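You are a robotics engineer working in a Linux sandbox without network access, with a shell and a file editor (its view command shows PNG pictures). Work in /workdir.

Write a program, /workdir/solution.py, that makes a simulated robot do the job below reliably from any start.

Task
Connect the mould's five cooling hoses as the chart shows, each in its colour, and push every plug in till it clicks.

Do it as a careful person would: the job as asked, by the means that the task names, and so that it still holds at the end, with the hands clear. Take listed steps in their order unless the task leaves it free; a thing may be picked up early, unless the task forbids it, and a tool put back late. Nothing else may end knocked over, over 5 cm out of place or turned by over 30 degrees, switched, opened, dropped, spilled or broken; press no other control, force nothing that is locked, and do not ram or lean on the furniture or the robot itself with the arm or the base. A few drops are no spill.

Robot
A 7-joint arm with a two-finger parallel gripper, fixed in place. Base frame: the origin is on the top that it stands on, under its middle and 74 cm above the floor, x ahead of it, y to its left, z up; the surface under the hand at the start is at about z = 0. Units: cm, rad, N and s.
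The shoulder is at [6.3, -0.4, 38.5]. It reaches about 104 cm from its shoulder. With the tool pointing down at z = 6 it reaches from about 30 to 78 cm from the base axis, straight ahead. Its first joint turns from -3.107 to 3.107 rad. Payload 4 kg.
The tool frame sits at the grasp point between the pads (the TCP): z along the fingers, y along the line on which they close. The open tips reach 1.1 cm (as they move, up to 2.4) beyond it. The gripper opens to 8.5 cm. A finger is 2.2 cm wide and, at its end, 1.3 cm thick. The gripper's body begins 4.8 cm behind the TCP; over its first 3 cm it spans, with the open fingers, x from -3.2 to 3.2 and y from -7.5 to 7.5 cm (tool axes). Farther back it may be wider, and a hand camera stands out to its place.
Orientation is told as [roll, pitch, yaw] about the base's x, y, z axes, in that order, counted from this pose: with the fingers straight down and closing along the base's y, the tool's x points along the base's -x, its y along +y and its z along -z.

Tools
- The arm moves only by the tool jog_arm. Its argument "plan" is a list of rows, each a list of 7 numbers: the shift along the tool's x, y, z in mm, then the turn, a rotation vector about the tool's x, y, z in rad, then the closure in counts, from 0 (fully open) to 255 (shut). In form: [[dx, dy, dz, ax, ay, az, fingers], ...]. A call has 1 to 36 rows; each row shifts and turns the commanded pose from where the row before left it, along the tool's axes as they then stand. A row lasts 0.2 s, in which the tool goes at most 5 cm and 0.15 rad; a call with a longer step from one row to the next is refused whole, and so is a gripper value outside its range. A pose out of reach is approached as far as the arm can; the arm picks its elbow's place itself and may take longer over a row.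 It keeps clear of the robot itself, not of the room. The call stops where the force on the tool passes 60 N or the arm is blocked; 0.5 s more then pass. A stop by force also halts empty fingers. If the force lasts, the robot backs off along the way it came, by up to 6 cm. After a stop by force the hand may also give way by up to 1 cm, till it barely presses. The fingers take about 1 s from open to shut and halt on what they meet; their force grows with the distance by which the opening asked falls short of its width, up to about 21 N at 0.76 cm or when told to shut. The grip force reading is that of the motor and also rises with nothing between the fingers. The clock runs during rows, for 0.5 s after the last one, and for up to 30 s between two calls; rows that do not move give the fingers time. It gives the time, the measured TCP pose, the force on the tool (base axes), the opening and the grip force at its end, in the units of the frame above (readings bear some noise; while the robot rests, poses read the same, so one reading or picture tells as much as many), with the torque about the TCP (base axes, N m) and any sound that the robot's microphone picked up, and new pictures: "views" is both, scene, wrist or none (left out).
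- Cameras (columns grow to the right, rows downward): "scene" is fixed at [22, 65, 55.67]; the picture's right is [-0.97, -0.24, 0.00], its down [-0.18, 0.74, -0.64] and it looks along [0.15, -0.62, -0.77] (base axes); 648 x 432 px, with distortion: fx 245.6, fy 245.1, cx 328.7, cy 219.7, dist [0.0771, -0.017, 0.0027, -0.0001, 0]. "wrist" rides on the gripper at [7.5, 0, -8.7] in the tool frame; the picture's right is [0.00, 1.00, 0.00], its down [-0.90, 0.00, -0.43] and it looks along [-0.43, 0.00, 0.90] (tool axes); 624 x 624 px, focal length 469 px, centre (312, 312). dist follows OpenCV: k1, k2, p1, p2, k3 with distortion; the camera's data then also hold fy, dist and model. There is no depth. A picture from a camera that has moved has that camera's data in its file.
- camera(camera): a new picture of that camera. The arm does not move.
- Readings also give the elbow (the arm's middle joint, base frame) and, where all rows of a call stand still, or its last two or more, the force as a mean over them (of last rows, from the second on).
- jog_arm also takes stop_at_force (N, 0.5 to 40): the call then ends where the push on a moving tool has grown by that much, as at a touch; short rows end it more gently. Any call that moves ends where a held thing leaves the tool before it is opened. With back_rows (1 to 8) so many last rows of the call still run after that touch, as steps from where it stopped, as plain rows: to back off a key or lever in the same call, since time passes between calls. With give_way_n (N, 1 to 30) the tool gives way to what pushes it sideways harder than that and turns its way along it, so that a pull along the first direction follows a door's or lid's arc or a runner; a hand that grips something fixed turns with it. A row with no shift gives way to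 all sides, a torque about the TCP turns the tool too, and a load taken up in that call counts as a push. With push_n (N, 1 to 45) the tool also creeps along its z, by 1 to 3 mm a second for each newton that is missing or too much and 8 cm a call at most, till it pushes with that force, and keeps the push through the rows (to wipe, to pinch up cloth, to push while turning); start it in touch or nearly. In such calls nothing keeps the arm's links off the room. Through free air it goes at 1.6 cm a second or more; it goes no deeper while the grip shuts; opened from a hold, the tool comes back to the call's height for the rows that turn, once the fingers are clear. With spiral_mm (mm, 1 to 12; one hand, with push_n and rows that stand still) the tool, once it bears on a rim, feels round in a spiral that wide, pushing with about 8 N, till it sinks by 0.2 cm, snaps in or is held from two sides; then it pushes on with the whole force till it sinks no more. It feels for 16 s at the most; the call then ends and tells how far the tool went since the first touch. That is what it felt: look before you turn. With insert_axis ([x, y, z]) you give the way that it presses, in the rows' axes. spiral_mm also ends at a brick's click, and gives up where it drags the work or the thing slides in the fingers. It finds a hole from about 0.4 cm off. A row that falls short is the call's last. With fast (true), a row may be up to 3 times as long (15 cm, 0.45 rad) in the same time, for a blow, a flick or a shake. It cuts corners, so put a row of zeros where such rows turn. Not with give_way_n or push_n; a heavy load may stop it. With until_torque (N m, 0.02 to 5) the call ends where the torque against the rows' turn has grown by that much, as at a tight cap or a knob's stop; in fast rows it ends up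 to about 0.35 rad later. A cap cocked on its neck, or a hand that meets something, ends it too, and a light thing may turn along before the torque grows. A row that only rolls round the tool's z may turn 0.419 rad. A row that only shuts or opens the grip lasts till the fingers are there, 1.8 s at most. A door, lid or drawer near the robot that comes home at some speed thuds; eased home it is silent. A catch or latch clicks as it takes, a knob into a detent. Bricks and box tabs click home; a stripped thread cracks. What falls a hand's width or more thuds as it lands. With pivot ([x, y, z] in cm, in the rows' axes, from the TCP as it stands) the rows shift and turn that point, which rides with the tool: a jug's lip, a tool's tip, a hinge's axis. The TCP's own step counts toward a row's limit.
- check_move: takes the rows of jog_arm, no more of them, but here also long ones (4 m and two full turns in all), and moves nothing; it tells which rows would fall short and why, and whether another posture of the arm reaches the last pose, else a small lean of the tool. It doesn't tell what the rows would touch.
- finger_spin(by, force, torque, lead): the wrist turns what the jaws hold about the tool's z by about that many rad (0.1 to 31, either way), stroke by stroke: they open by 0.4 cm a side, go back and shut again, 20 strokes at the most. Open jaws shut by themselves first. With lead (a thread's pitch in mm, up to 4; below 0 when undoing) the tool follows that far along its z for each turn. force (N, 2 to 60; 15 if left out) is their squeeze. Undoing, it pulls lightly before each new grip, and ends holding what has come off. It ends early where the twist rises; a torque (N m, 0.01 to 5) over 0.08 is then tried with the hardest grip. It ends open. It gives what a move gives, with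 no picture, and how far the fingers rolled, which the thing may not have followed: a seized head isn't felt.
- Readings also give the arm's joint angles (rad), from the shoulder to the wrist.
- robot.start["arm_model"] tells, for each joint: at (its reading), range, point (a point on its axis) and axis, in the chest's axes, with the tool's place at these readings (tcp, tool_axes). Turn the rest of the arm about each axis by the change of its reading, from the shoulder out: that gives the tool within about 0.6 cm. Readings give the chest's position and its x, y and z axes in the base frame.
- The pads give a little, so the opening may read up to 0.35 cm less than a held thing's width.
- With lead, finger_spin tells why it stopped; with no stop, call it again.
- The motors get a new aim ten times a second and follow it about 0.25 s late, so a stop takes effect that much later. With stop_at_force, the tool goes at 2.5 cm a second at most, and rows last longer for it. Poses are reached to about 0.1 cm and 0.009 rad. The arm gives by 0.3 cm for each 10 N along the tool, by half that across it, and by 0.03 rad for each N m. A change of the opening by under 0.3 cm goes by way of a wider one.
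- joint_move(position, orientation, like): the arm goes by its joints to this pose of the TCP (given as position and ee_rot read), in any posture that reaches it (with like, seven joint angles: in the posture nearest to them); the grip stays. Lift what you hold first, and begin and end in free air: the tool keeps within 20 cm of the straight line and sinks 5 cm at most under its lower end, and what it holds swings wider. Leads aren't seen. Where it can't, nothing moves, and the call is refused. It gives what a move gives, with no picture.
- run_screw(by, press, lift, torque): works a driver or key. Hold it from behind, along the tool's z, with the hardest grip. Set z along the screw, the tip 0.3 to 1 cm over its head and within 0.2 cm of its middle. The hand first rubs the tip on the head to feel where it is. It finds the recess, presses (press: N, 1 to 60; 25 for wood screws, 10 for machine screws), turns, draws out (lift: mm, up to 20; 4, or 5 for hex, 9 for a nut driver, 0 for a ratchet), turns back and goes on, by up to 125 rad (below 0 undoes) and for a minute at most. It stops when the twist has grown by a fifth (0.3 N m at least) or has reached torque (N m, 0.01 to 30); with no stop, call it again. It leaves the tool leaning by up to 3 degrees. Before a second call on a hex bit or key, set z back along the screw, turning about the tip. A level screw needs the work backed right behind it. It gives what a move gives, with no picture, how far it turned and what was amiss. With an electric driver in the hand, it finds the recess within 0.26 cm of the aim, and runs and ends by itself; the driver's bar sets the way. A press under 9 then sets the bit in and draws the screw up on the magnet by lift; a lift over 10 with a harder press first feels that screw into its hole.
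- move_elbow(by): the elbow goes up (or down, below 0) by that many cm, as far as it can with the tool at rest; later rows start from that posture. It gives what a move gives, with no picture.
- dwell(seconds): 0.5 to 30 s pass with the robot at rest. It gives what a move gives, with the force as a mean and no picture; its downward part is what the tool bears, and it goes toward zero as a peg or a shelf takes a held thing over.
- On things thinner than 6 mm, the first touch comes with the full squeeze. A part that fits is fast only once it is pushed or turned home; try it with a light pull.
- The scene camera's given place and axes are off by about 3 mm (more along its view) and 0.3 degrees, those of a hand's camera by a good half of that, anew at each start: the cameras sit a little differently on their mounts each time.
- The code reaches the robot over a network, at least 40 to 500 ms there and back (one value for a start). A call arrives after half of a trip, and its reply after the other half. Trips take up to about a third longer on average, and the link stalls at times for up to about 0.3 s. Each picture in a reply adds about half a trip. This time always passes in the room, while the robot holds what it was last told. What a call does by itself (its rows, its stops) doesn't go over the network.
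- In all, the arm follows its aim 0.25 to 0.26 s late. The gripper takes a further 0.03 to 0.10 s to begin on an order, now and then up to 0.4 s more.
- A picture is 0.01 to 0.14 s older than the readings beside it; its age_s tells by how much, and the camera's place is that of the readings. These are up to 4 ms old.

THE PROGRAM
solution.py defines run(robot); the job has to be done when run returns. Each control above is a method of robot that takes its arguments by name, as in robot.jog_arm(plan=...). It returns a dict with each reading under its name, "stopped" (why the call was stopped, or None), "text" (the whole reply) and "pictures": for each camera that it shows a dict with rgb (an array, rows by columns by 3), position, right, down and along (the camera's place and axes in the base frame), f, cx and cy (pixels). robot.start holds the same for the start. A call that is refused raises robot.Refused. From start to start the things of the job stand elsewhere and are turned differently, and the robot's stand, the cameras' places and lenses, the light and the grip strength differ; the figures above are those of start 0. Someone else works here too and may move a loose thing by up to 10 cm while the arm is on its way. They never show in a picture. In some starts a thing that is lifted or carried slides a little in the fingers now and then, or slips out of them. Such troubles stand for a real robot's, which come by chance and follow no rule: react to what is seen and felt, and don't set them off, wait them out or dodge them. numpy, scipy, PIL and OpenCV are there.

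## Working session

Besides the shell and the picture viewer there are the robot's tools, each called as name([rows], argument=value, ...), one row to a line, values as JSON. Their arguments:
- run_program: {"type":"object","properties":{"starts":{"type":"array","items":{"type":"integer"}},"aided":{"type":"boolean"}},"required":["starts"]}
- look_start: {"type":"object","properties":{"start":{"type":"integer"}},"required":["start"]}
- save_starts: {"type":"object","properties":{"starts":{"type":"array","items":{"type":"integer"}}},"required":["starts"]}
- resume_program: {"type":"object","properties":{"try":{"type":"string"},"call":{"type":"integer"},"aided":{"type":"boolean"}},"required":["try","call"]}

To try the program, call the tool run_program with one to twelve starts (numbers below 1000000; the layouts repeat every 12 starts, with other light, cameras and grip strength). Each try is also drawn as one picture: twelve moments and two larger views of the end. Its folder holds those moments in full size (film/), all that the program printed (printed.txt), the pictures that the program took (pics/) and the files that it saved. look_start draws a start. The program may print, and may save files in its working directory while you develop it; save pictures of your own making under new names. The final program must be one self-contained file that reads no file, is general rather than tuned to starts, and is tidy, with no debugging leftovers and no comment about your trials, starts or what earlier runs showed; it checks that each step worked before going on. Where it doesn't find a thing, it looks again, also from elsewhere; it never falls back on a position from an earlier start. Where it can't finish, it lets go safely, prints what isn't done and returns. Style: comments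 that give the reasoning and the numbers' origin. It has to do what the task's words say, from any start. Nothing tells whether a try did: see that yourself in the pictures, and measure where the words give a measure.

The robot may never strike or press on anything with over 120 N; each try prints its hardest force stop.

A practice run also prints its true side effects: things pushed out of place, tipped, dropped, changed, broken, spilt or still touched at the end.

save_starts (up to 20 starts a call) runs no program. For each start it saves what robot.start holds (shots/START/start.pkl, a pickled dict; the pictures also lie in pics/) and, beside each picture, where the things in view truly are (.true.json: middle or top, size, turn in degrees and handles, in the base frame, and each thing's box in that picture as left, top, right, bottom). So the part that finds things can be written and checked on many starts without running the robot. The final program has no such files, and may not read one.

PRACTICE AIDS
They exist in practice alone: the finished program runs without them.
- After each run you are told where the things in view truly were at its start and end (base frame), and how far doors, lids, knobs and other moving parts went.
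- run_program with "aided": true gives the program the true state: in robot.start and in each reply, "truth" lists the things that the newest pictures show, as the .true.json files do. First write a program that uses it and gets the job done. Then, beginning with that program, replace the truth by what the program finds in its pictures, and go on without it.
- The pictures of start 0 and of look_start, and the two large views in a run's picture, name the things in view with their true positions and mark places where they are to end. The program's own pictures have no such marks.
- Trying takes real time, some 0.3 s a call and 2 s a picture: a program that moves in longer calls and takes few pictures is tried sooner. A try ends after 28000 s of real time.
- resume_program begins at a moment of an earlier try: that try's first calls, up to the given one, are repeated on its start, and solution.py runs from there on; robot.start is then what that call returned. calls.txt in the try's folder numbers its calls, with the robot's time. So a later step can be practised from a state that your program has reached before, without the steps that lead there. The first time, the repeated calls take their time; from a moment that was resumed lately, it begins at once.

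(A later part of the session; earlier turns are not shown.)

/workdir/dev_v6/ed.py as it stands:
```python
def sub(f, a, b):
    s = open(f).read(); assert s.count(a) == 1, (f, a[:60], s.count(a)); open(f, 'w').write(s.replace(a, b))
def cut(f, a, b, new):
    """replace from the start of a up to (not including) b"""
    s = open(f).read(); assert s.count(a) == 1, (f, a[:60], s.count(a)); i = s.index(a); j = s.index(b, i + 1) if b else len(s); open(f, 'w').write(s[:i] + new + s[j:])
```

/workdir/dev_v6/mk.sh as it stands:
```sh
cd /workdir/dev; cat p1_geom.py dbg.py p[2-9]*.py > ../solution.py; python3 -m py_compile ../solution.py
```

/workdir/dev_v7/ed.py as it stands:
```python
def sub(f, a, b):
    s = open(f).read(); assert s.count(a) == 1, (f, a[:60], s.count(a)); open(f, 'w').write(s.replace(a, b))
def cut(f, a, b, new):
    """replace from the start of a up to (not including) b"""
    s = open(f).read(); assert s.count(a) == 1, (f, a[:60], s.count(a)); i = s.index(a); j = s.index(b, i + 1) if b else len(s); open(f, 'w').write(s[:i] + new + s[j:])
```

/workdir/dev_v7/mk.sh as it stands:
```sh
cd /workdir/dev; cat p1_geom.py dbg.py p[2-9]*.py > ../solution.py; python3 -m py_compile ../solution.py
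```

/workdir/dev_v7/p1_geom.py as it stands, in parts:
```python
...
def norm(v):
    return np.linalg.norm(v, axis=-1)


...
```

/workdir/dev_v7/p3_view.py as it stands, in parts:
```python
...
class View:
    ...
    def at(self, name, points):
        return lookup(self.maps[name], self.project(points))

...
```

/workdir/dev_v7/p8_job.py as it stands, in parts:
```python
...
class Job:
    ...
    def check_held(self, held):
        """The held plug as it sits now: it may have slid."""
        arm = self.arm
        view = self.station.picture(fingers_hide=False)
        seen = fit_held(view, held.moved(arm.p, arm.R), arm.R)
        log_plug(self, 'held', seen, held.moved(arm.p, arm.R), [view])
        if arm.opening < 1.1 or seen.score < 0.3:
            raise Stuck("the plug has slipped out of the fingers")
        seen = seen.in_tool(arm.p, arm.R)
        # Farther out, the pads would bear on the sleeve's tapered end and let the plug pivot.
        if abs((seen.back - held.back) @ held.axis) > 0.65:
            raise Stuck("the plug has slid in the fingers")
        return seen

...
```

```bash
cd /workdir; cat > /tmp/e.py <<'EOF'
from ed import *
sub('p8_job.py', '''        # Farther out, the pads would bear on the sleeve's tapered end and let the plug pivot.
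        if abs((seen.back - held.back) @ held.axis) > 0.65:''', '''        # Farther off, the pads would bear on the sleeve's taper or with their edge, and let it pivot.
        if norm(seen.at(2.2) - held.at(2.2)) > 0.65:''')
EOF
(cd dev; PYTHONPATH=. python3 /tmp/e.py); sh dev/mk.sh; ls runs | tr '\n' ' ' | fold -w 220 | head -20; ls dev; for d in runs/01[7-9]* runs/02[0-8]*; do echo "== $d"; tail -n 12 $d/printed.txt | cut -c1-170; done 2>/dev/null | head -130
```

```text
003_start0 004_start0 005_start0 006_start0 007_start0 008_start0 008_start8 009_start1 009_start10 009_start11 009_start2 009_start3 009_start4 009_start5 009_start6 009_start7 009_start9 010_start10 010_start6 011_star
t4 011_start6 012_start0 012_start10 013_start1 013_start11 013_start2 013_start3 013_start4 013_start5 013_start6 013_start7 013_start8 013_start9 014_start9 015_start12 015_start13 015_start14 015_start15 015_start16 0
15_start17 015_start18 015_start19 015_start20 015_start21 015_start22 015_start23 016_start9 017_start21 018_start21 019_start21 020_start21 021_start21 022_start21 023_start21 024_start21 025_start21 026_start21 027_st
art21 028_start21 029_start24 029_start25 029_start26 029_start27 029_start28 029_start29 029_start30 029_start31 029_start32 029_start33 029_start34 029_start35 030_start45 031_start36 031_start37 031_start38 031_start3
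9 031_start40 031_start41 031_start42 031_start43 031_start44 031_start45 031_start46 031_start47 032_start47 033_start0 033_start1 033_start10 033_start2 033_start4 033_start8 034_start11 034_start14 034_start17 034_sta
rt2 034_start23 034_start26 034_start29 034_start35 034_start38 034_start41 034_start47 034_start5 035_start48 035_start49 035_start50 035_start51 035_start52 035_start53 035_start54 035_start55 035_start56 035_start57 0
35_start58 035_start59 036_start60 036_start61 036_start62 036_start63 036_start64 036_start65 036_start66 036_start67 036_start68 036_start69 036_start70 036_start71 base0.py
crop.py
dbg.py
e1.py
e2.py
e3.py
e4.py
e5.py
e6.py
e7.py
e8.py
e9.py
ed.py
exp.py
fake.py
falls.pkl
kin.py
lg.sh
mk.sh
mont.py
o.py
off.py
p1_geom.py
p2_arm.py
p3_view.py
p4_plug.py
p5_hold.py
p6_station.py
p7_plan.py
p8_job.py
sm.sh
st.py
station.pkl
sv.py
t1.py
t10.py
t11.py
t12.py
t13.py
t14.py
t15.py
t16.py
t17.py
t18.py
t19.py
t2.py
t20.py
t21.py
t22.py
t23.py
t24.py
t25.py
t26.py
t27.py
t28.py
t3.py
t4.py
t5.py
t6.py
t7.py
t8.py
t9.py
u.py
x1.py
== runs/017_start21
Traceback (most recent call last):
  File "solution.py", line 1859, in run
    go(job)
    ~~^^^^^
  File "solution.py", line 1875, in go
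    print('lean', np.degrees(lean[owner[k]]), st.local(hold.p), hold.R[:, 2] @ st.axes)
                                        ^
UnboundLocalError: cannot access local variable 'k' where it is not associated with a value
== runs/018_start21
pull [ 6.   28.35  5.53] [-0.21 -3.61 -1.2 ] 0.65
pull [ 5.96 28.52  5.5 ] [ 0.64 -7.71 -1.  ] 0.65
pull [ 5.92 28.59  5.47] [  2.42 -10.46  -0.9 ] 0.65
pull [ 5.89 28.66  5.43] [  2.7  -13.72  -2.  ] 0.65
pull [ 5.88 28.71  5.35] [  2.92 -16.9   -2.3 ] 0.65
pull [ 5.84 28.75  5.32] [  2.99 -22.2   -2.7 ] 0.65
pull [ 5.86 28.83  5.31] [  5.47 -25.52  -4.2 ] 0.65
pull [ 5.77 28.92  5.13] [  5.62 -29.06  -3.7 ] 0.65
pull [ 5.67 28.98  4.86] [  7.74 -33.01  -3.1 ] 0.65
wait [ 5.67 29.    4.87] [  7.25 -31.95  -3.2 ]
wait [ 5.66 29.    4.86] [  6.47 -34.43  -3.5 ]
wait [ 5.66 29.    4.85] [  6.4  -33.37  -3.5 ]
== runs/019_start21
pull [ 1.29 21.78 16.74] [  9.63 -14.56 -14.9 ] 0.66
pull [ 0.99 21.71 16.21] [ 3.05 -4.31 -4.8 ] 0.66
pull [ 0.92 21.6  16.43] [  6.38 -10.46  -9.5 ] 0.66
pull [ 0.88 21.62 16.58] [  9.63 -13.85 -14.5 ] 0.66
pull [ 0.55 21.69 16.36] [ 11.33 -15.12 -17.6 ] 0.66
pull [ 0.21 21.84 15.95] [ 12.18 -16.39 -16.3 ] 0.66
pull [-0.05 21.76 15.36] [ 4.25 -5.23 -4.  ] 0.66
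pull [-0.1  21.69 15.61] [  7.72 -10.24 -10.4 ] 0.66
pull [-0.05 21.68 15.83] [ 11.68 -14.91 -15.  ] 0.66
pull [-0.34 21.74 15.63] [ 13.74 -17.38 -17.8 ] 0.66
wait [-0.36 21.74 15.62] [ 13.31 -17.52 -17.3 ]
back [ 2.97 21.51 17.76] F [  4.96  -8.9  -11.1 ] 0.66
== runs/020_start21
5 5
lean 25.0 [-12.13   9.08   2.72] [ 0.38 -0.06 -0.92]
taken [-12.16   9.08   2.69] F [-1.2  -0.07  0.1 ] 0.62
up [-11.21   8.91   5.7 ] F [-1.7   0.28  0.8 ] 0.62
arc False [-4.07 21.94  5.69] F [-0.99  0.42 -0.1 ] 0.62
arc False [ 7.72 26.61  5.78] F [-0.78  0.35 -0.5 ] 0.62
[ 7.41 27.9   6.12] None
pulled [ 7.39 27.99  6.14] F [ 0.92 -0.64 -0.6 ] 0.62
[ 7.08 28.57  6.43] None
pulled [ 7.07 28.57  6.41] F [ 0.43 -7.78 -0.9 ] 0.62
== runs/021_start21
lean 25.0 [-12.13   9.08   2.72] [ 0.38 -0.06 -0.92]
taken [-12.12   9.07   2.82] F [ 6.36 -0.7   5.2 ] 0.65
up [-11.35   8.9    5.62] F [-2.05 -0.36 -0.7 ] 0.65
tilted [-11.68   9.07   6.42] F [-21.36   5.63  -6.2 ] 0.67
[-0.29  0.06 -0.96]
arc True [-11.47   9.07   6.37] F [-2.76  1.62 -3.  ] 0.67
arc True [-10.89   9.95   6.68] F [-1.42  1.27  1.  ] 0.67
[-0.7   1.05  0.2   1.36 -0.28  1.03 -0.14]
[-11.01   9.65   8.22] stopped in row 15: the arm was blocked; the commanded pose is now the measured one
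pulled [-10.99   9.63   8.24] F [ 5.37 -0.7  -1.4 ] 0.67
[-11.     9.76   8.55] stopped in row 10: the arm was blocked; the commanded pose is now the measured one
pulled [-10.92   9.78   8.78] F [ 8.06 -1.26 -1.8 ] 0.67
== runs/022_start21
 [ 6.08 18.3   1.43]
 [ 6.1  19.79  1.29]
 [ 6.19 21.18  1.17]
 [ 6.26 22.67  1.11]
 [ 6.25 24.17  1.11]
 [ 6.17 25.67  1.18]]
40 40
lean 25.0 [ 5.6  25.06  3.27] [ 0.23  0.47 -0.85]
taken [ 5.63 25.08  3.26] F [ 0.07 -0.07  0.2 ] 0.7
up [ 8.99 24.52  4.67] F [ 0.71 -0.42 -0.1 ] 0.7
20 [ 9.3 26.1  4.4] stopped in row 13: the force on the tool changed by as much as was asked; the commanded po
pulled [ 9.28 26.1   4.43] F [ 0.78 -4.17 -0.4 ] 0.7
== runs/023_start21
taken [ 6.12 24.72  3.59] F [ 0.14  0.42 -0.4 ] 0.63
up [ 8.97 24.11  5.01] F [-0.64  0.64 -0.9 ] 0.63
20 [ 9.3  25.75  4.69] stopped in row 13: the force on the tool changed by as much as was asked; the commanded po
pulled [ 9.33 25.75  4.65] F [-0.56 -3.39  0.6 ] 0.63
30 [ 8.95 26.    3.37] stopped in row 26: the arm was blocked; the commanded pose is now the measured one
pulled [ 8.98 26.02  3.42] F [-0.21 -4.6   1.5 ] 0.63
40 [ 9.28 25.99  3.47] stopped in row 25: the arm was blocked; the commanded pose is now the measured one
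pulled [ 9.34 25.98  3.53] F [ 0.36 -4.17  1.2 ] 0.63
40 [ 9.32 25.97  3.37] stopped in row 25: the arm was blocked; the commanded pose is now the measured one
pulled [ 9.37 25.95  3.39] F [ 1.06 -2.9   1.9 ] 0.63
None [ 9.52 25.9   3.42] stopped in row 25: the arm was blocked; the commanded pose is now the measured one
pulled [ 9.49 25.93  3.45] F [ 0.22 -4.74  1.  ] 0.63
== runs/024_start21
Traceback (most recent call last):
  File "solution.py", line 1859, in run
    go(job)
    ~~^^^^^
  File "solution.py", line 1877, in go
    print('lean', np.degrees(lean[owner[k]]), st.local(hold.p), hold.R[:, 2] @ st.axes)
                                        ^
UnboundLocalError: cannot access local variable 'k' where it is not associated with a value
== runs/025_start21
  File "<frozen runpy>", line 88, in _run_code
  File "solution.py", line 1859, in run
    go(job)
    ~~^^^^^
  File "solution.py", line 1881, in go
    arm.fingers(READY); arm.travel(way_in(pl, hold)); job.grip(hold.p, hold.R, 0.4, 1.9); rep('taken')
                                                      ~~~~~~~~^^^^^^^^^^^^^^^^^^^^^^^^^^
  File "solution.py", line 1669, in grip
    raise Stuck("the fingers didn't close on what they were to take")
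<run_path>.Stuck: the fingers didn't close on what they were to take
== runs/026_start21
step [ 9.1  24.95  6.41] F [  1.22 -15.34  -2.1 ] 0.67
step [ 9.22 25.04  6.33] F [  0.59 -18.95  -4.3 ] 0.67
step [ 9.26 25.11  6.27] F [  0.1  -25.81  -4.8 ] 0.67
step [ 9.18 25.24  5.96] F [  1.59 -28.57  -4.5 ] 0.67
step [ 9.02 25.04  5.44] F [-0.98 -5.38 -1.8 ] 0.67
stopped in row 1: the arm was blocked; the commanded pose is now the measured one
40 [ 8.15 25.32  3.75] stopped in row 25: the arm was blocked; the commanded pose is now the measured one
pulled [ 8.23 25.31  3.91] F [ 1.28 -6.08  0.  ] 0.67
None [ 8.29 25.24  3.67] stopped in row 25: the arm was blocked; the commanded pose is now the measured one
pulled [ 8.34 25.26  3.81] F [ 1.07 -5.73  0.5 ] 0.67
None [ 8.21 25.27  3.68] stopped in row 25: the arm was blocked; the commanded pose is now the measured one
pulled [ 8.27 25.28  3.86] F [  1.92 -12.09  -3.  ] 0.67
== runs/027_start21
36 36
```

```bash
cd /workdir; ls; ls dev; wc -l dev/p*.py; cat dev/mk.sh
```

```text
__pycache__
dev
dev_v1
dev_v2
dev_v3
dev_v4
dev_v5
dev_v6
dev_v7
pics
runs
shots
solution.py
start0
v
base0.py
crop.py
dbg.py
e1.py
e2.py
e3.py
e4.py
e5.py
e6.py
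e7.py
e8.py
e9.py
ed.py
exp.py
fake.py
falls.pkl
kin.py
lg.sh
mk.sh
mont.py
o.py
off.py
p1_geom.py
p2_arm.py
p3_view.py
p4_plug.py
p5_hold.py
p6_station.py
p7_plan.py
p8_job.py
sm.sh
st.py
station.pkl
sv.py
t1.py
t10.py
t11.py
t12.py
t13.py
t14.py
t15.py
t16.py
t17.py
t18.py
t19.py
t2.py
t20.py
t21.py
t22.py
t23.py
t24.py
t25.py
t26.py
t27.py
t28.py
t3.py
t4.py
t5.py
t6.py
t7.py
t8.py
t9.py
u.py
x1.py
   117 dev/p1_geom.py
   384 dev/p2_arm.py
   219 dev/p3_view.py
   385 dev/p4_plug.py
    73 dev/p5_hold.py
   198 dev/p6_station.py
   345 dev/p7_plan.py
   275 dev/p8_job.py
  1996 total
cd /workdir/dev; cat p1_geom.py dbg.py p[2-9]*.py > ../solution.py; python3 -m py_compile ../solution.py
```

```bash
cd /workdir; cat dev/p1_geom.py dev/dbg.py dev/p2_arm.py
```

```text
"""Connect the mould's five cooling hoses as the chart shows.

The hand camera finds the sockets, the plugs and the run of each hose. A plug is
taken with the fingers leaning towards its tip, so that it can be stood upright
over its socket with the hose leaving freely behind it, and is pushed in till it
snaps. Units are cm, rad and N unless a name says otherwise.
"""
import contextlib
import itertools
import math
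from collections import Counter, namedtuple

import cv2
import numpy as np
from scipy.optimize import least_squares
from scipy.spatial import cKDTree
from scipy.spatial.transform import Rotation

# ---------------------------------------------------------------- the job

# The chart, in working order. The hand works from the bench's front, so the hoses of
# the back row go in first, then the one that crosses the rows, then the front row.
STAGES = ((("blue", "B", "3"), ("red", "D", "5")),
          (("red", "C", "2"),),
          (("blue", "A", "6"), ("black", "4", "1")))
CHART = [line for stage in STAGES for line in stage]
COLOURS = ("red", "blue", "black")

# Sizes of the parts, measured with the hand camera.
HOSE_LENGTH = {"red": 50.0, "blue": 42.0, "black": 26.0}  # between the plugs
HOSE_RADIUS = 0.4
# With one plug seated, the other comes to rest this far from it, and dips by this angle.
TAIL = {"red": (40.0, 0.0), "blue": (31.0, 0.4), "black": (15.0, 1.5)}
PLUG_LENGTH, SLEEVE_END, HEX_END = 5.4, 3.1, 4.0  # counted from the hose's end
SLEEVE_RADIUS, HEX_RADIUS, NIPPLE_RADIUS = 0.75, 0.85, 0.4
BORE_RADIUS, SOCKET_RADIUS = 0.42, 1.0
# Socket mouths in their block's frame: u along the bench away from the manifold,
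# v across it to the front, z over the bench.
MOULD = {"5": (-5.5, -2.8, 10.3), "3": (0.5, -2.8, 10.3), "2": (5.5, -2.8, 10.3),
         "6": (-5.5, 2.8, 10.3), "4": (0.5, 2.8, 10.3), "1": (5.5, 2.8, 10.3)}
MANIFOLD = {"D": (-2.8, -2.8, 7.8), "B": (2.8, -2.8, 7.8),
            "C": (-2.8, 2.8, 7.8), "A": (2.8, 2.8, 7.8)}

UP = np.array([0.0, 0.0, 1.0])
FINGERS_DOWN = np.diag([-1.0, 1.0, -1.0])  # the tool's axes at roll = pitch = yaw = 0
WIDE = 8.5  # the gripper's full opening


class Stuck(Exception):
    """A step can't be done from here; the message says which."""


class NoWay(Stuck):
    """The arm can't get to a place; it hasn't run into anything."""


class Caught(Stuck):
    """A held hose doesn't come along."""


def unit(v):
    v = np.asarray(v, float)
    return v / (np.linalg.norm(v, axis=-1, keepdims=True) + 1e-12)


def norm(v):
    return np.linalg.norm(v, axis=-1)


def dot(a, b):
    return np.sum(np.multiply(a, b), axis=-1)


def across(v, axis):
    """The unit vector along the part of v that is square to the axis."""
    return unit(v - axis * dot(v, axis)[..., None])


def square_to(axis):
    """Two unit vectors square to the axis and to each other."""
    helper = np.where(np.abs(axis[..., 2:]) < 0.9, UP, [1.0, 0.0, 0.0])
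    first = unit(np.cross(helper, axis))
    return first, np.cross(axis, first)


def carrying(a, b):
    """The rotations that take the directions a to b, and what is level beside them to level."""
    return np.stack([b, *square_to(b)], -1) @ np.stack([a, *square_to(a)], -2)


def spin(vector):
    return Rotation.from_rotvec(vector).as_matrix()


def turn_between(R0, R1):
    """The rotation vector, in base axes, that takes R0 to R1."""
    return Rotation.from_matrix(R1 @ np.swapaxes(R0, -1, -2)).as_rotvec()


def heading(angle):
    return np.stack([np.cos(angle), np.sin(angle), np.zeros_like(angle)], -1)


def bearing(v):
    return np.arctan2(v[..., 1], v[..., 0])


def wrap(angle):
    return (angle + math.pi) % (2 * math.pi) - math.pi


def resample(line, step):
    """Points along a polyline, at most step apart."""
    s = np.r_[0, np.cumsum(norm(np.diff(line, axis=0)))]
    t = np.linspace(0, s[-1], max(2, int(math.ceil(s[-1] / step)) + 1))
    return np.stack([np.interp(t, s, c) for c in np.transpose(line)], -1)


import pickle, time, sys
np.set_printoptions(precision=2, suppress=True, linewidth=200)
LOG = open('log.txt', 'a') if __name__ != 'offline' else sys.stdout
DEBUG = {'n': 0, 'truth': []}
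def log(*a):
    print(*a, file=LOG, flush=True)
def log_reply(arm, reply):
    DEBUG['calls'] = DEBUG.get('calls', 0) + 1
    if arm.heard and 'snap' not in arm.heard: log('HEARD', arm.heard, 'at', reply['time'])
    if arm.stopped and 'force on the tool changed' not in arm.stopped: log('STOPPED', arm.stopped, 'at', reply['time'])
    DEBUG['t'] = reply['time']
def log_scene(job):
    if __name__ == 'offline': return
    DEBUG['s'] = DEBUG.get('s', 0) + 1
    cv2.imwrite('scene%02d.jpg' % DEBUG['s'], job.arm.robot.camera(camera='scene')['pictures']['scene']['rgb'][..., ::-1]); log('  scene', DEBUG['s'], 't %.0f' % DEBUG['t'])
def _true(job):
    r = job.arm.robot.camera(camera='wrist') if 'truth' in job.arm.robot.start else {}
    T = r.get('truth', []); out = []
    C = [np.array(x['centre']) for x in T if x['name'] == 'hose plug']
    E = [np.array(e) for t in T if t['name'].endswith(' hose') for e in t['corners']]
    for c in C:
        e = min(E, key=lambda e: abs(norm(c - e) - 2.5)) if E else c
        out.append((c, unit(c - e)))
    return out
def log_plug(job, what, seen, before, views):
    T = _true(job); R = job.arm.R; s = ''
    DEBUG['k'] = DEBUG.get('k', 0) + 1
    if __name__ != 'offline': pickle.dump(dict(T=T, p=job.arm.p, R=R, before=before.__dict__, seen=seen.__dict__, eyes=[np.r_[v.given[0], v.given[1].ravel()] for v in views], ages=[v.age for v in views], error=job.station.mount.error, opening=job.arm.opening, blocks=job.station.blocks.boxes), open('%s%02d.pkl' % (what, DEBUG['k']), 'wb'))
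    if T:
        c, d = min(T, key=lambda t: norm(t[0] - seen.at(2.7))); s = f'true err {R.T @ (seen.at(2.7) - c)} axis {R.T @ (seen.axis - d)}'
    log(' ', what, 'score %.2f' % seen.score, 'moved', R.T @ (seen.at(2.7) - before.at(2.7)), R.T @ (seen.axis - before.axis), s)
def log_hoses(st, views):
    DEBUG['n'] += 1
    log('survey', DEBUG['n'], len(views), 'views', 't %.0f' % DEBUG['t'], 'cpu %.0f' % time.process_time())
    for h in st.hoses:
        log('   ', h.colour, '%.2f' % h.price + ('' if h.shown == 1 else ' shown %.2f' % h.shown), *[p.socket or f'{np.round(st.local(p.at(2.7))).astype(int)} {p.score:.2f}' for p in h.plugs], 'top %.0f' % h.line[:, 2].max())
    ims = []
    for v in views[:12]:
        im = (np.clip(v.rgb, 0, 1) * 255).astype(np.uint8).copy()
        for i, h in enumerate(st.hoses):
            col = [(0, 255, 0), (255, 255, 0), (255, 0, 255), (0, 255, 255), (255, 255, 255)][i % 5]
            cv2.polylines(im, [np.int32(v.project(h.line) * 8)], False, col, 1, cv2.LINE_AA, 3)
            for p in h.plugs: cv2.arrowedLine(im, *[tuple(map(int, x)) for x in v.project(p.at(np.array([0, 5.4])))], col, 1, cv2.LINE_AA, tipLength=.3)
        ims.append(cv2.resize(im, (480, 480), interpolation=cv2.INTER_AREA))
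    while len(ims) % 4: ims.append(0 * ims[0])
    if __name__ != 'offline' and ims:
        cv2.imwrite('survey%02d.jpg' % DEBUG['n'], np.vstack([np.hstack(ims[i:i + 4]) for i in range(0, len(ims), 4)])[..., ::-1])
        pickle.dump(dict(hoses=[(h.line, [p.__dict__ for p in h.plugs], h.price, h.shown) for h in st.hoses], eyes=[np.r_[v.given[0], v.given[1].ravel()] for v in views], ages=[v.age for v in views], error=st.mount.error, sockets=st.sockets, q=st.arm.q, home=st.home, edge=st.edge, blocks=st.blocks.boxes, frame=(st.origin, st.axes, st.yaw)), open('survey%02d.pkl' % DEBUG['n'], 'wb'))

# ---------------------------------------------------------------- the arm

class Kinematics:
    """The arm's model from robot.start. All methods work on stacks of postures."""

    def __init__(self, start):
        model = start["arm_model"]
        chest, origin = np.array(start["chest axes"]).T, np.array(start["chest position"])
        self.at = np.array(model["at"])
        self.low, self.high = np.array(model["range"]).T
        self.points = np.array(model["point"]) @ chest.T + origin
        self.axes = unit(np.array(model["axis"]) @ chest.T)
        self.cross = np.array([np.cross(np.eye(3), a) for a in self.axes])
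        self.tcp = chest @ model["tcp"] + origin
        self.tool = Rotation.from_matrix(chest @ np.array(model["tool_axes"]).T).as_matrix()
        self.refused = []  # postures that the robot wouldn't go to

    def forward(self, q):
        """The TCP, the tool's axes, and each joint's point and axis."""
        R, shift = np.broadcast_to(np.eye(3), q.shape[:-1] + (3, 3)), 0.0
        points, axes = [], []
        for i, K in enumerate(self.cross):
            points.append(R @ self.points[i] + shift)
            axes.append(R @ self.axes[i])
            angle = (q[..., i] - self.at[i])[..., None, None]
            R = R @ (np.eye(3) + np.sin(angle) * K + (1 - np.cos(angle)) * (K @ K))
            shift = points[i] - R @ self.points[i]
        return R @ self.tcp + shift, R @ self.tool, np.stack(points, -2), np.stack(axes, -2)

    def solve(self, p, R, q, rounds, swivel=1.0):
        """Damped Newton steps from q to the poses; swivel = 0 holds the third joint."""
        weight = np.array([1, 1, swivel, 1, 1, 1, 1])[:, None]
        for k in range(rounds + 1):
            p1, R1, points, axes = self.forward(q)
            # 30 cm, the hand's length, count as much as one radian.
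            miss = np.concatenate([(p - p1) / 30, turn_between(R1, R)], -1)
            if k == rounds:
                return q, norm(miss) < 0.004
            J = weight * np.concatenate([np.cross(axes, p1[:, None] - points) / 30, axes], -1)
            damping = (0.0003 + 0.03 * np.minimum(norm(miss), 1))[:, None, None] * np.eye(6)
            step = (J @ np.linalg.solve(np.swapaxes(J, 1, 2) @ J + damping, miss[..., None]))[..., 0]
            q = q + step * np.minimum(1, 0.7 / (norm(step) + 1e-9))[:, None]
            q[:, 3] = np.clip(q[:, 3], 0.1, 2.8)  # the elbow stays bent the same way

    def room_to_limits(self, q):
        return np.minimum(q - self.low, self.high - q).min(-1)

    def strain(self, q):
        """A price for postures near a joint's limit or with the elbow swung out."""
        return 6 * np.maximum(0, 0.35 - self.room_to_limits(q)) + 0.5 * np.abs(q[..., 2])

    def slide(self, q, p, R):
        """The postures at three steps of the straight ways from q to the poses, and which
        of these ways stay in reach."""
        q = np.broadcast_to(q, (len(p), 7))
        p0, R0 = self.forward(q)[:2]
        turn, steps, good = turn_between(R0, R), [], True
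        for t in (1 / 3, 2 / 3, 1.0):
            q, reached = self.solve(p0 + t * (p - p0), spin(t * turn) @ R0, q, 6)
            good = good & reached & (self.room_to_limits(q) > 0.08) & (q[:, 3] > 0.2)
            steps.append(q)
        return np.stack(steps, 1), good

    def postures(self, p, R):
        """Elbow-up postures for a stack of poses, and the pose that each one is for."""
        swivels = np.array([0.0, -0.6, 0.6])
        owner = np.repeat(np.arange(len(p)), len(swivels))
        p, R, swivel = p[owner], R[owner], np.tile(swivels, len(p))
        wrist = p - 31 * R[:, :, 2] - self.points[1]  # the wrist is 31 cm behind the TCP
        q = np.tile([0.0, 0.7, 0.0, 1.4, 0.0, 1.0, 0.0], (len(p), 1))
        q[:, 0], q[:, 2] = bearing(wrist) + 0.5 * swivel, swivel
        q[:, 6] = -bearing(np.einsum("nij,ni->nj", self.forward(q)[1], R[:, :, 0]))
< truncated lines 263-278 >
...) for back in (0.55, 1.5, 2.5)]
    one += [(0, y + 1.2, z - 3.6, 1.35), (0, y + 2.0, z - 5.0, 1.35), (0, y + 0.8, z - 5.2, 1.9),
            (0, y / 2 + 4.1, z / 2 - 6.1, 1.2), (0, 5.7, -7.1, 1.2), (0, y / 2 + 1.0, -5.5, 2.1)]
    one = np.array(one)
    return np.r_[one, one * [1, -1, 1, 1]]


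# The rest of the hand: palm, body, plug box, camera and its arm, wrist module, wrist.
HAND_BALLS = np.array([
    (0, -1.8, -8.5, 3.0), (0, 1.8, -8.5, 3.0), (0, 0, -11.5, 4.0), (-4.4, 0, -9.6, 2.1),
    (-4.4, 0, -12, 2.1), (8.1, 0, -9.9, 2.1), (5.3, 0, -11.3, 1.3), (5.3, -3, -14.7, 2.2),
    (5.3, 0, -14.7, 2.2), (5.3, 3, -14.7, 2.2), (0, 0, -15.5, 4.3), (0, 0, -20, 4.5),
    (0, 0, -25, 5.0), (0, 0, -31, 6.0)])


class Room:
    """What the arm must keep off: upright rounded boxes, the bench, and the hoses."""

    def __init__(self, boxes=(), hoses=()):
        self.boxes = list(boxes)
        self.hoses = (cKDTree(hoses[:, :3]), hoses[:, 3]) if len(hoses) else None

    def add(self, centre, half, yaw=0.0, radius=0.0):
        self.boxes.append((np.float32(centre), np.float32(half), np.float32(spin(UP * yaw)), radius))

    def distance(self, points):
        """From points to the nearest box, the bench left aside."""
        flat = np.ascontiguousarray(points.reshape(-1, 3).T, np.float32)
        nearest = np.full(flat.shape[1], np.inf, np.float32)
        for centre, half, axes, radius in self.boxes:
            out = np.abs(axes.T @ (flat - centre[:, None])) - half[:, None]
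            outside = np.sqrt(np.square(np.maximum(out, 0)).sum(0))
            nearest = np.minimum(nearest, outside + np.minimum(out.max(0), 0) - radius)
        return nearest.reshape(points.shape[:-1])

    def clearance(self, centres, radii):
        """The gap from each ball to the nearest hard thing."""
        return np.minimum(self.distance(centres), centres[..., 2]) - radii

    def hose_gap(self, centres, radii):
        """The gap from each ball to the nearest hose or loose plug; 3 cm is far enough."""
        if self.hoses is None:
            return np.full(centres.shape[:-1], 3.0)
        tree, thickness = self.hoses
        far, index = tree.query(centres, distance_upper_bound=10.0)
        return np.minimum(far - np.r_[thickness, 0][index] - radii, 3.0)


def robot_room():
    """The parts of the robot that stand still."""
    room = Room()
    room.add((0, 4, 5), (12.5, 18, 5.5))  # its plate
    room.add((6, 0, 24), (0, 0, 15), radius=5.5)  # the arm's foot and shoulder
    room.add((-5, 17.5, 70), (0, 0, 60), radius=4.0)  # the pole on the plate
    room.add((-5, 17.5, 100), (0, 0, 35), radius=9.5)  # high up, the robot keeps this far from it
    return room


def place(balls, p, R):
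    """The centres of balls that ride on the tool, at a stack of poses."""
    return p[..., None, :] + balls[:, :3] @ np.swapaxes(R, -1, -2)


Pose = namedtuple("Pose", "p R q")  # the TCP, the tool's axes and the joint angles
Route = namedtuple("Route", "price path index")  # index tells to which of the goals it leads
# The point that a held hose leads to, how far from there it lets the hand go, and how much
# it is drawn that way rather than hanging down.
Tether = namedtuple("Tether", "point reach draw")
WAYS_OUT = np.r_[[UP], [heading(turn) * math.cos(rise) + UP * math.sin(rise)
                        for rise in (0.15, 0.7, 1.15) for turn in np.radians(np.arange(0, 360, 30))]]


class Planner:
    """Finds clear ways through a room for the hand at an opening, and for a plug in it.

    front is the direction in which there is room for detours."""

    def __init__(self, kin, room, front, opening, held=None, tether=None):
        self.kin, self.room, self.held, self.tether = kin, room, held, tether
        self.hand = self.balls = np.r_[finger_balls(opening), HAND_BALLS]
        if held:
            self.balls = np.r_[self.hand, np.c_[held.at(np.array([0.5, 2.5, 4.7])), [0.8] * 3]]
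        self.bows = np.array([(0, 0, 0), (0, 0, 8), (0, 0, 18), (0, 0, 30), (0, 12, 4), (12, 8, 10),
                              (-12, 8, 10)]) @ np.array([np.cross(front, UP), front, UP])

    def gaps(self, q):
        """For postures, the least gap to hard things and the least gap to hoses."""
        p, R, joints, _ = self.kin.forward(q)
        shoulder, elbow, wrist = (joints[..., i, None, :] for i in (1, 3, 5))
        upper = shoulder + (elbow - shoulder) * np.array([[0.5], [0.75], [1.0]])
        fore = elbow + (wrist - elbow) * np.array([[0.25], [0.5], [0.75]])
        centres = np.concatenate([place(self.balls, p, R), upper, fore], -2)
        radii = np.r_[self.balls[:, 3], 5.5, 5.5, 7.0, 6.0, 6.0, 6.0]
        soft = self.room.hose_gap(centres[..., :len(self.hand), :], self.hand[:, 3])
        return self.room.clearance(centres, radii).min(-1), soft.min(-1)

    def way_out(self, q, length, liked):
        """The clearest straight shift near the liked direction and the posture at its end, or None."""
        p, R = self.kin.forward(q)[:2]
        steps, good = self.kin.slide(q, p + length * WAYS_OUT, R)
        hard, soft = self.gaps(steps)
        good &= hard.min(1) > min(0.5, self.gaps(q)[0] - 0.2)
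        merit = np.minimum(hard, 2).sum(1) + 0.4 * np.minimum(soft, 1.5).sum(1) + 4 * WAYS_OUT @ unit(liked)
        best = np.where(good, merit, -np.inf).argmax()
        return (length * WAYS_OUT[best], steps[best, -1]) if good[best] else None

    def bands(self, starts, goals, bows, knots=13):
        """Smooth joint paths on which the TCP bows out of the straight line by a vector."""
        t, starts = np.linspace(0, 1, knots)[:, None], np.broadcast_to(starts, goals.shape)
        q = starts[:, None] + (goals - starts)[:, None] * t
        p0, p1 = self.kin.forward(starts)[0][:, None], self.kin.forward(goals)[0][:, None]
        way = p0 + (p1 - p0) * (t * t * (3 - 2 * t)) + bows[:, None] * np.sin(math.pi * t) ** 0.8
        for k in range(10):
            if k < 7:
                q[:, 1:-1] = (q[:, :-2] + 2 * q[:, 1:-1] + q[:, 2:]) / 4
            p, _, points, axes = self.kin.forward(q[:, 1:-1])
            J = np.cross(axes, p[..., None, :] - points)
            miss = (way[:, 1:-1] - p)[..., None]
            step = (J @ np.linalg.solve(np.swapaxes(J, -1, -2) @ J + 30 * np.eye(3), miss))[..., 0]
            q[:, 1:-1] = np.clip(q[:, 1:-1] + step, self.kin.low + 0.08, self.kin.high - 0.08)
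        between = (q[:, :-1] + q[:, 1:]) / 2
        return np.insert(q, np.arange(1, knots), between, axis=1)

    def path_prices(self, paths):
        """Joint travel plus a price for brushing hoses; infinite near anything hard."""
        hard, soft = self.gaps(paths)
        # 2.5 cm to spare is wanted and half of it needed, but the ends may lie closer to something.
        slope = 0.4 * np.arange(paths.shape[1])
        short = np.minimum(2.5, np.minimum(hard[:, :1] + slope, hard[:, -1:] + slope[::-1])) - hard
        clear = (short < 1.25) & (hard > np.minimum(0.4, hard[:, :1] - 0.1))
        for posture in self.kin.refused:
            clear[:, 2:] &= norm(paths[:, 2:] - posture) > 0.3
        price = 0.6 * norm(np.diff(paths, axis=1)).sum(1) + 0.5 * np.maximum(0, short).sum(1)
        price += 0.35 * np.maximum(0, 1.5 - soft[:, 1:-1]).sum(1)
        if self.tether:
            p, R = self.kin.forward(paths)[:2]
            away = self.tether.point - p
            price += 0.4 * np.maximum(0, norm(away) - self.tether.reach).sum(1)
            if self.held:
                price += 0.02 * np.maximum(0, p[..., 2] - 24).sum(1)  # that would lift the tail
                # The hose's bearing round the plug: at half a turn it would wind round the hand.
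                pull = np.einsum("...ij,...i->...j", R, self.tether.draw * unit(away * [1, 1, 0]) - 0.7 * UP)
                wound = np.unwrap(np.arctan2(pull[..., 1], pull @ across(UP, self.held.axis)), axis=1)
                price += 0.3 * np.maximum(0, np.abs(wound) - 2.3).sum(1)
        return np.where(clear.all(1), price, np.inf)

    def direct(self, start, goals):
        index = np.repeat(np.arange(len(goals)), len(self.bows))
        return self.bands(start, goals[index], np.resize(self.bows, (len(index), 3))), index

    def roundabout(self, start, goals):
        """Paths by way of postures with the wrist 75 cm up and 55 cm out, where it can turn freely."""
        index = np.repeat(np.arange(len(goals)), 5)
        raised = np.tile([0, 0.65, 0, 0.8], (len(index), 1))
        raised[:, 0] = np.clip(goals[index, 0] + np.resize([-1, -0.5, 0, 0.5, 1], len(index)), -3, 3)
        starts = np.tile(start, (len(index), 1))
        corners = [starts, np.c_[raised, starts[:, 4:]], np.c_[raised, goals[index, 4:]], goals[index]]
        legs = [np.linspace(a, b, 15, axis=1)[:, 1:] for a, b in zip(corners, corners[1:])]
        return np.concatenate([starts[:, None], *legs], 1), index

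    def plan(self, start, goals, prices):
        """The cheapest clear Route to one of the goal postures, or None."""
        least, best = 0.6 * norm(goals - start) + prices, None
        order = np.argsort(least)[:24]
        for kind in (self.direct,) if self.tether else (self.direct, self.roundabout):
            for first in range(0, len(order), 4):
                some = order[first:first + 4]
                if best and best.price < least[some[0]] + (2 if kind == self.direct else 6):
                    break
                paths, index = kind(start, goals[some])
                total = self.path_prices(paths) + prices[some[index]]
                if total.min() < (best.price if best else np.inf):
                    best = Route(total.min(), paths[total.argmin()], some[index[total.argmin()]])
        return best

    def route(self, start, p, R, prices=0.0, near=None):
        """The Route to the handiest of a stack of poses, or None; near is a posture to keep close to."""
        if near is None:
            goals, owner = self.kin.postures(p, R)
        else:
            steps, good = self.kin.slide(near, p, R)
            goals, owner = steps[good, -1], np.flatnonzero(good)
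        if not len(goals):
            return None
        hard, soft = self.gaps(goals)
        price = (prices + np.zeros(len(p)))[owner] + self.kin.strain(goals) + np.maximum(0, 2 - soft)
        clear = (hard > 1.5) & (soft > 1.5) if near is None else hard > 0.5
        route = self.plan(start, goals[clear], price[clear])
        return route and route._replace(index=owner[clear][route.index])


class Arm:
    """Moves the robot and keeps its latest readings."""

    def __init__(self, robot):
        self.robot = robot
        self.kin = Kinematics(robot.start)
        self.closure = 0
        self.read(robot.start)

    def read(self, reply):
        self.p = np.array(reply["position"], float)
        self.R = Rotation.from_euler("xyz", reply["ee_rot"]).as_matrix() @ FINGERS_DOWN
        self.q = np.array(reply["joint angles"], float)
        self.opening = reply["opening"]
        self.heard = str(reply.get("heard", ""))
        self.stopped = reply["stopped"]
        log_reply(self, reply)

    # Short straight moves, by jog_arm.

    def rows_to(self, p, R, step):
        turn = self.R.T @ turn_between(self.R, R)
        count = min(30, max(1, math.ceil(max(norm(p - self.p) / step, norm(turn) / 0.1))))
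        return [[*(10 * (self.R @ spin(turn * i / count)).T @ (p - self.p) / count),
                 *(turn / count), self.closure] for i in range(count)]

    def jog(self, rows, **options):
        self.read(self.robot.jog_arm(plan=[[float(v) for v in row] for row in rows], **options))

    def still(self, count):
        return [[0, 0, 0, 0, 0, 0, self.closure]] * count

    def line(self, p, R=None, step=2.0, rest=0, **options):
        """Straight to a pose, step cm a row, then stand still for some rows."""
        self.jog(self.rows_to(p, self.R if R is None else R, step) + self.still(rest), **options)

    def nudge(self, shift, **options):
        """Make up for what a move fell short by."""
        self.line(self.p + shift, rest=1, **options)

    def draw(self, p, R=None):
        """Move a held hose by feel. It weighs under 1 N, so 15 N mean that it is caught."""
        self.line(p, R, step=1.0, stop_at_force=15)
        if self.stopped:
            raise (Caught("the hose is caught") if "force" in self.stopped else self.halt())

    def halt(self):
        return Stuck(f"the arm stopped: {self.stopped.split(';')[0]}")

    def fingers(self, opening):
        self.closure = int(round(np.clip(255 * (1 - opening / 8.55), 0, 255)))
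        self.jog(self.still(1))

    # Long moves, planned in joint space and run by joint_move.

    def go(self, q):
        p, R = self.kin.forward(q)[:2]
        angles = Rotation.from_matrix(R @ FINGERS_DOWN).as_euler("xyz")
        self.read(self.robot.joint_move(position=p.tolist(), orientation=angles.tolist(), like=q.tolist()))

    def follow(self, path, by_feel=False):
        """Run a path in as few joint moves as keep within 1.5 cm of it.

        by_feel draws the hand along in short legs; the joint moves then only set the elbow."""
        marks = np.array([(0, 0, 2), (8, 0, -10), (0, 0, -31)], float)  # fingertips, camera, wrist
        p, R = self.kin.forward(path)[:2]
        planned = place(marks, p, R)
        here = 0
        longest = reach = 3 if by_feel else len(path)
        while here < len(path) - 1:
            for there in range(min(len(path) - 1, here + reach), here, -1):
                straight = np.linspace(path[here], path[there], 2 * (there - here) + 1)
                swept = place(marks, *self.kin.forward(straight)[:2])
                if norm(swept[:, None] - planned[here:there + 1]).max(-1).min(0).max() < 1.5:
                    break
            if by_feel:
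                self.draw(p[there], R[there])
            try:
                self.go(path[there])
            except self.robot.Refused as why:
                log('joint_move refused', here, there, path[there], str(why)[:150])
                if there == here + 1:
                    self.kin.refused.append(path[there])
                    raise NoWay("the arm refused a move") from None
                reach = (there - here) // 2
                continue
            if self.stopped:
                trouble = self.halt()
                with contextlib.suppress(self.robot.Refused):
                    self.go(path[here])  # back the way it came, off whatever it met
                raise trouble
            here, reach = there, longest

    def travel(self, find, by_feel=False):
        """Follow the Route that find gives for the present posture; another, if one is refused."""
        for _ in range(4):
            route = find(self.q)
            if route is None:
                break
            try:
                self.follow(route.path, by_feel)
                return route
            except NoWay:
                continue
        raise NoWay("there is no clear way for the arm")
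```

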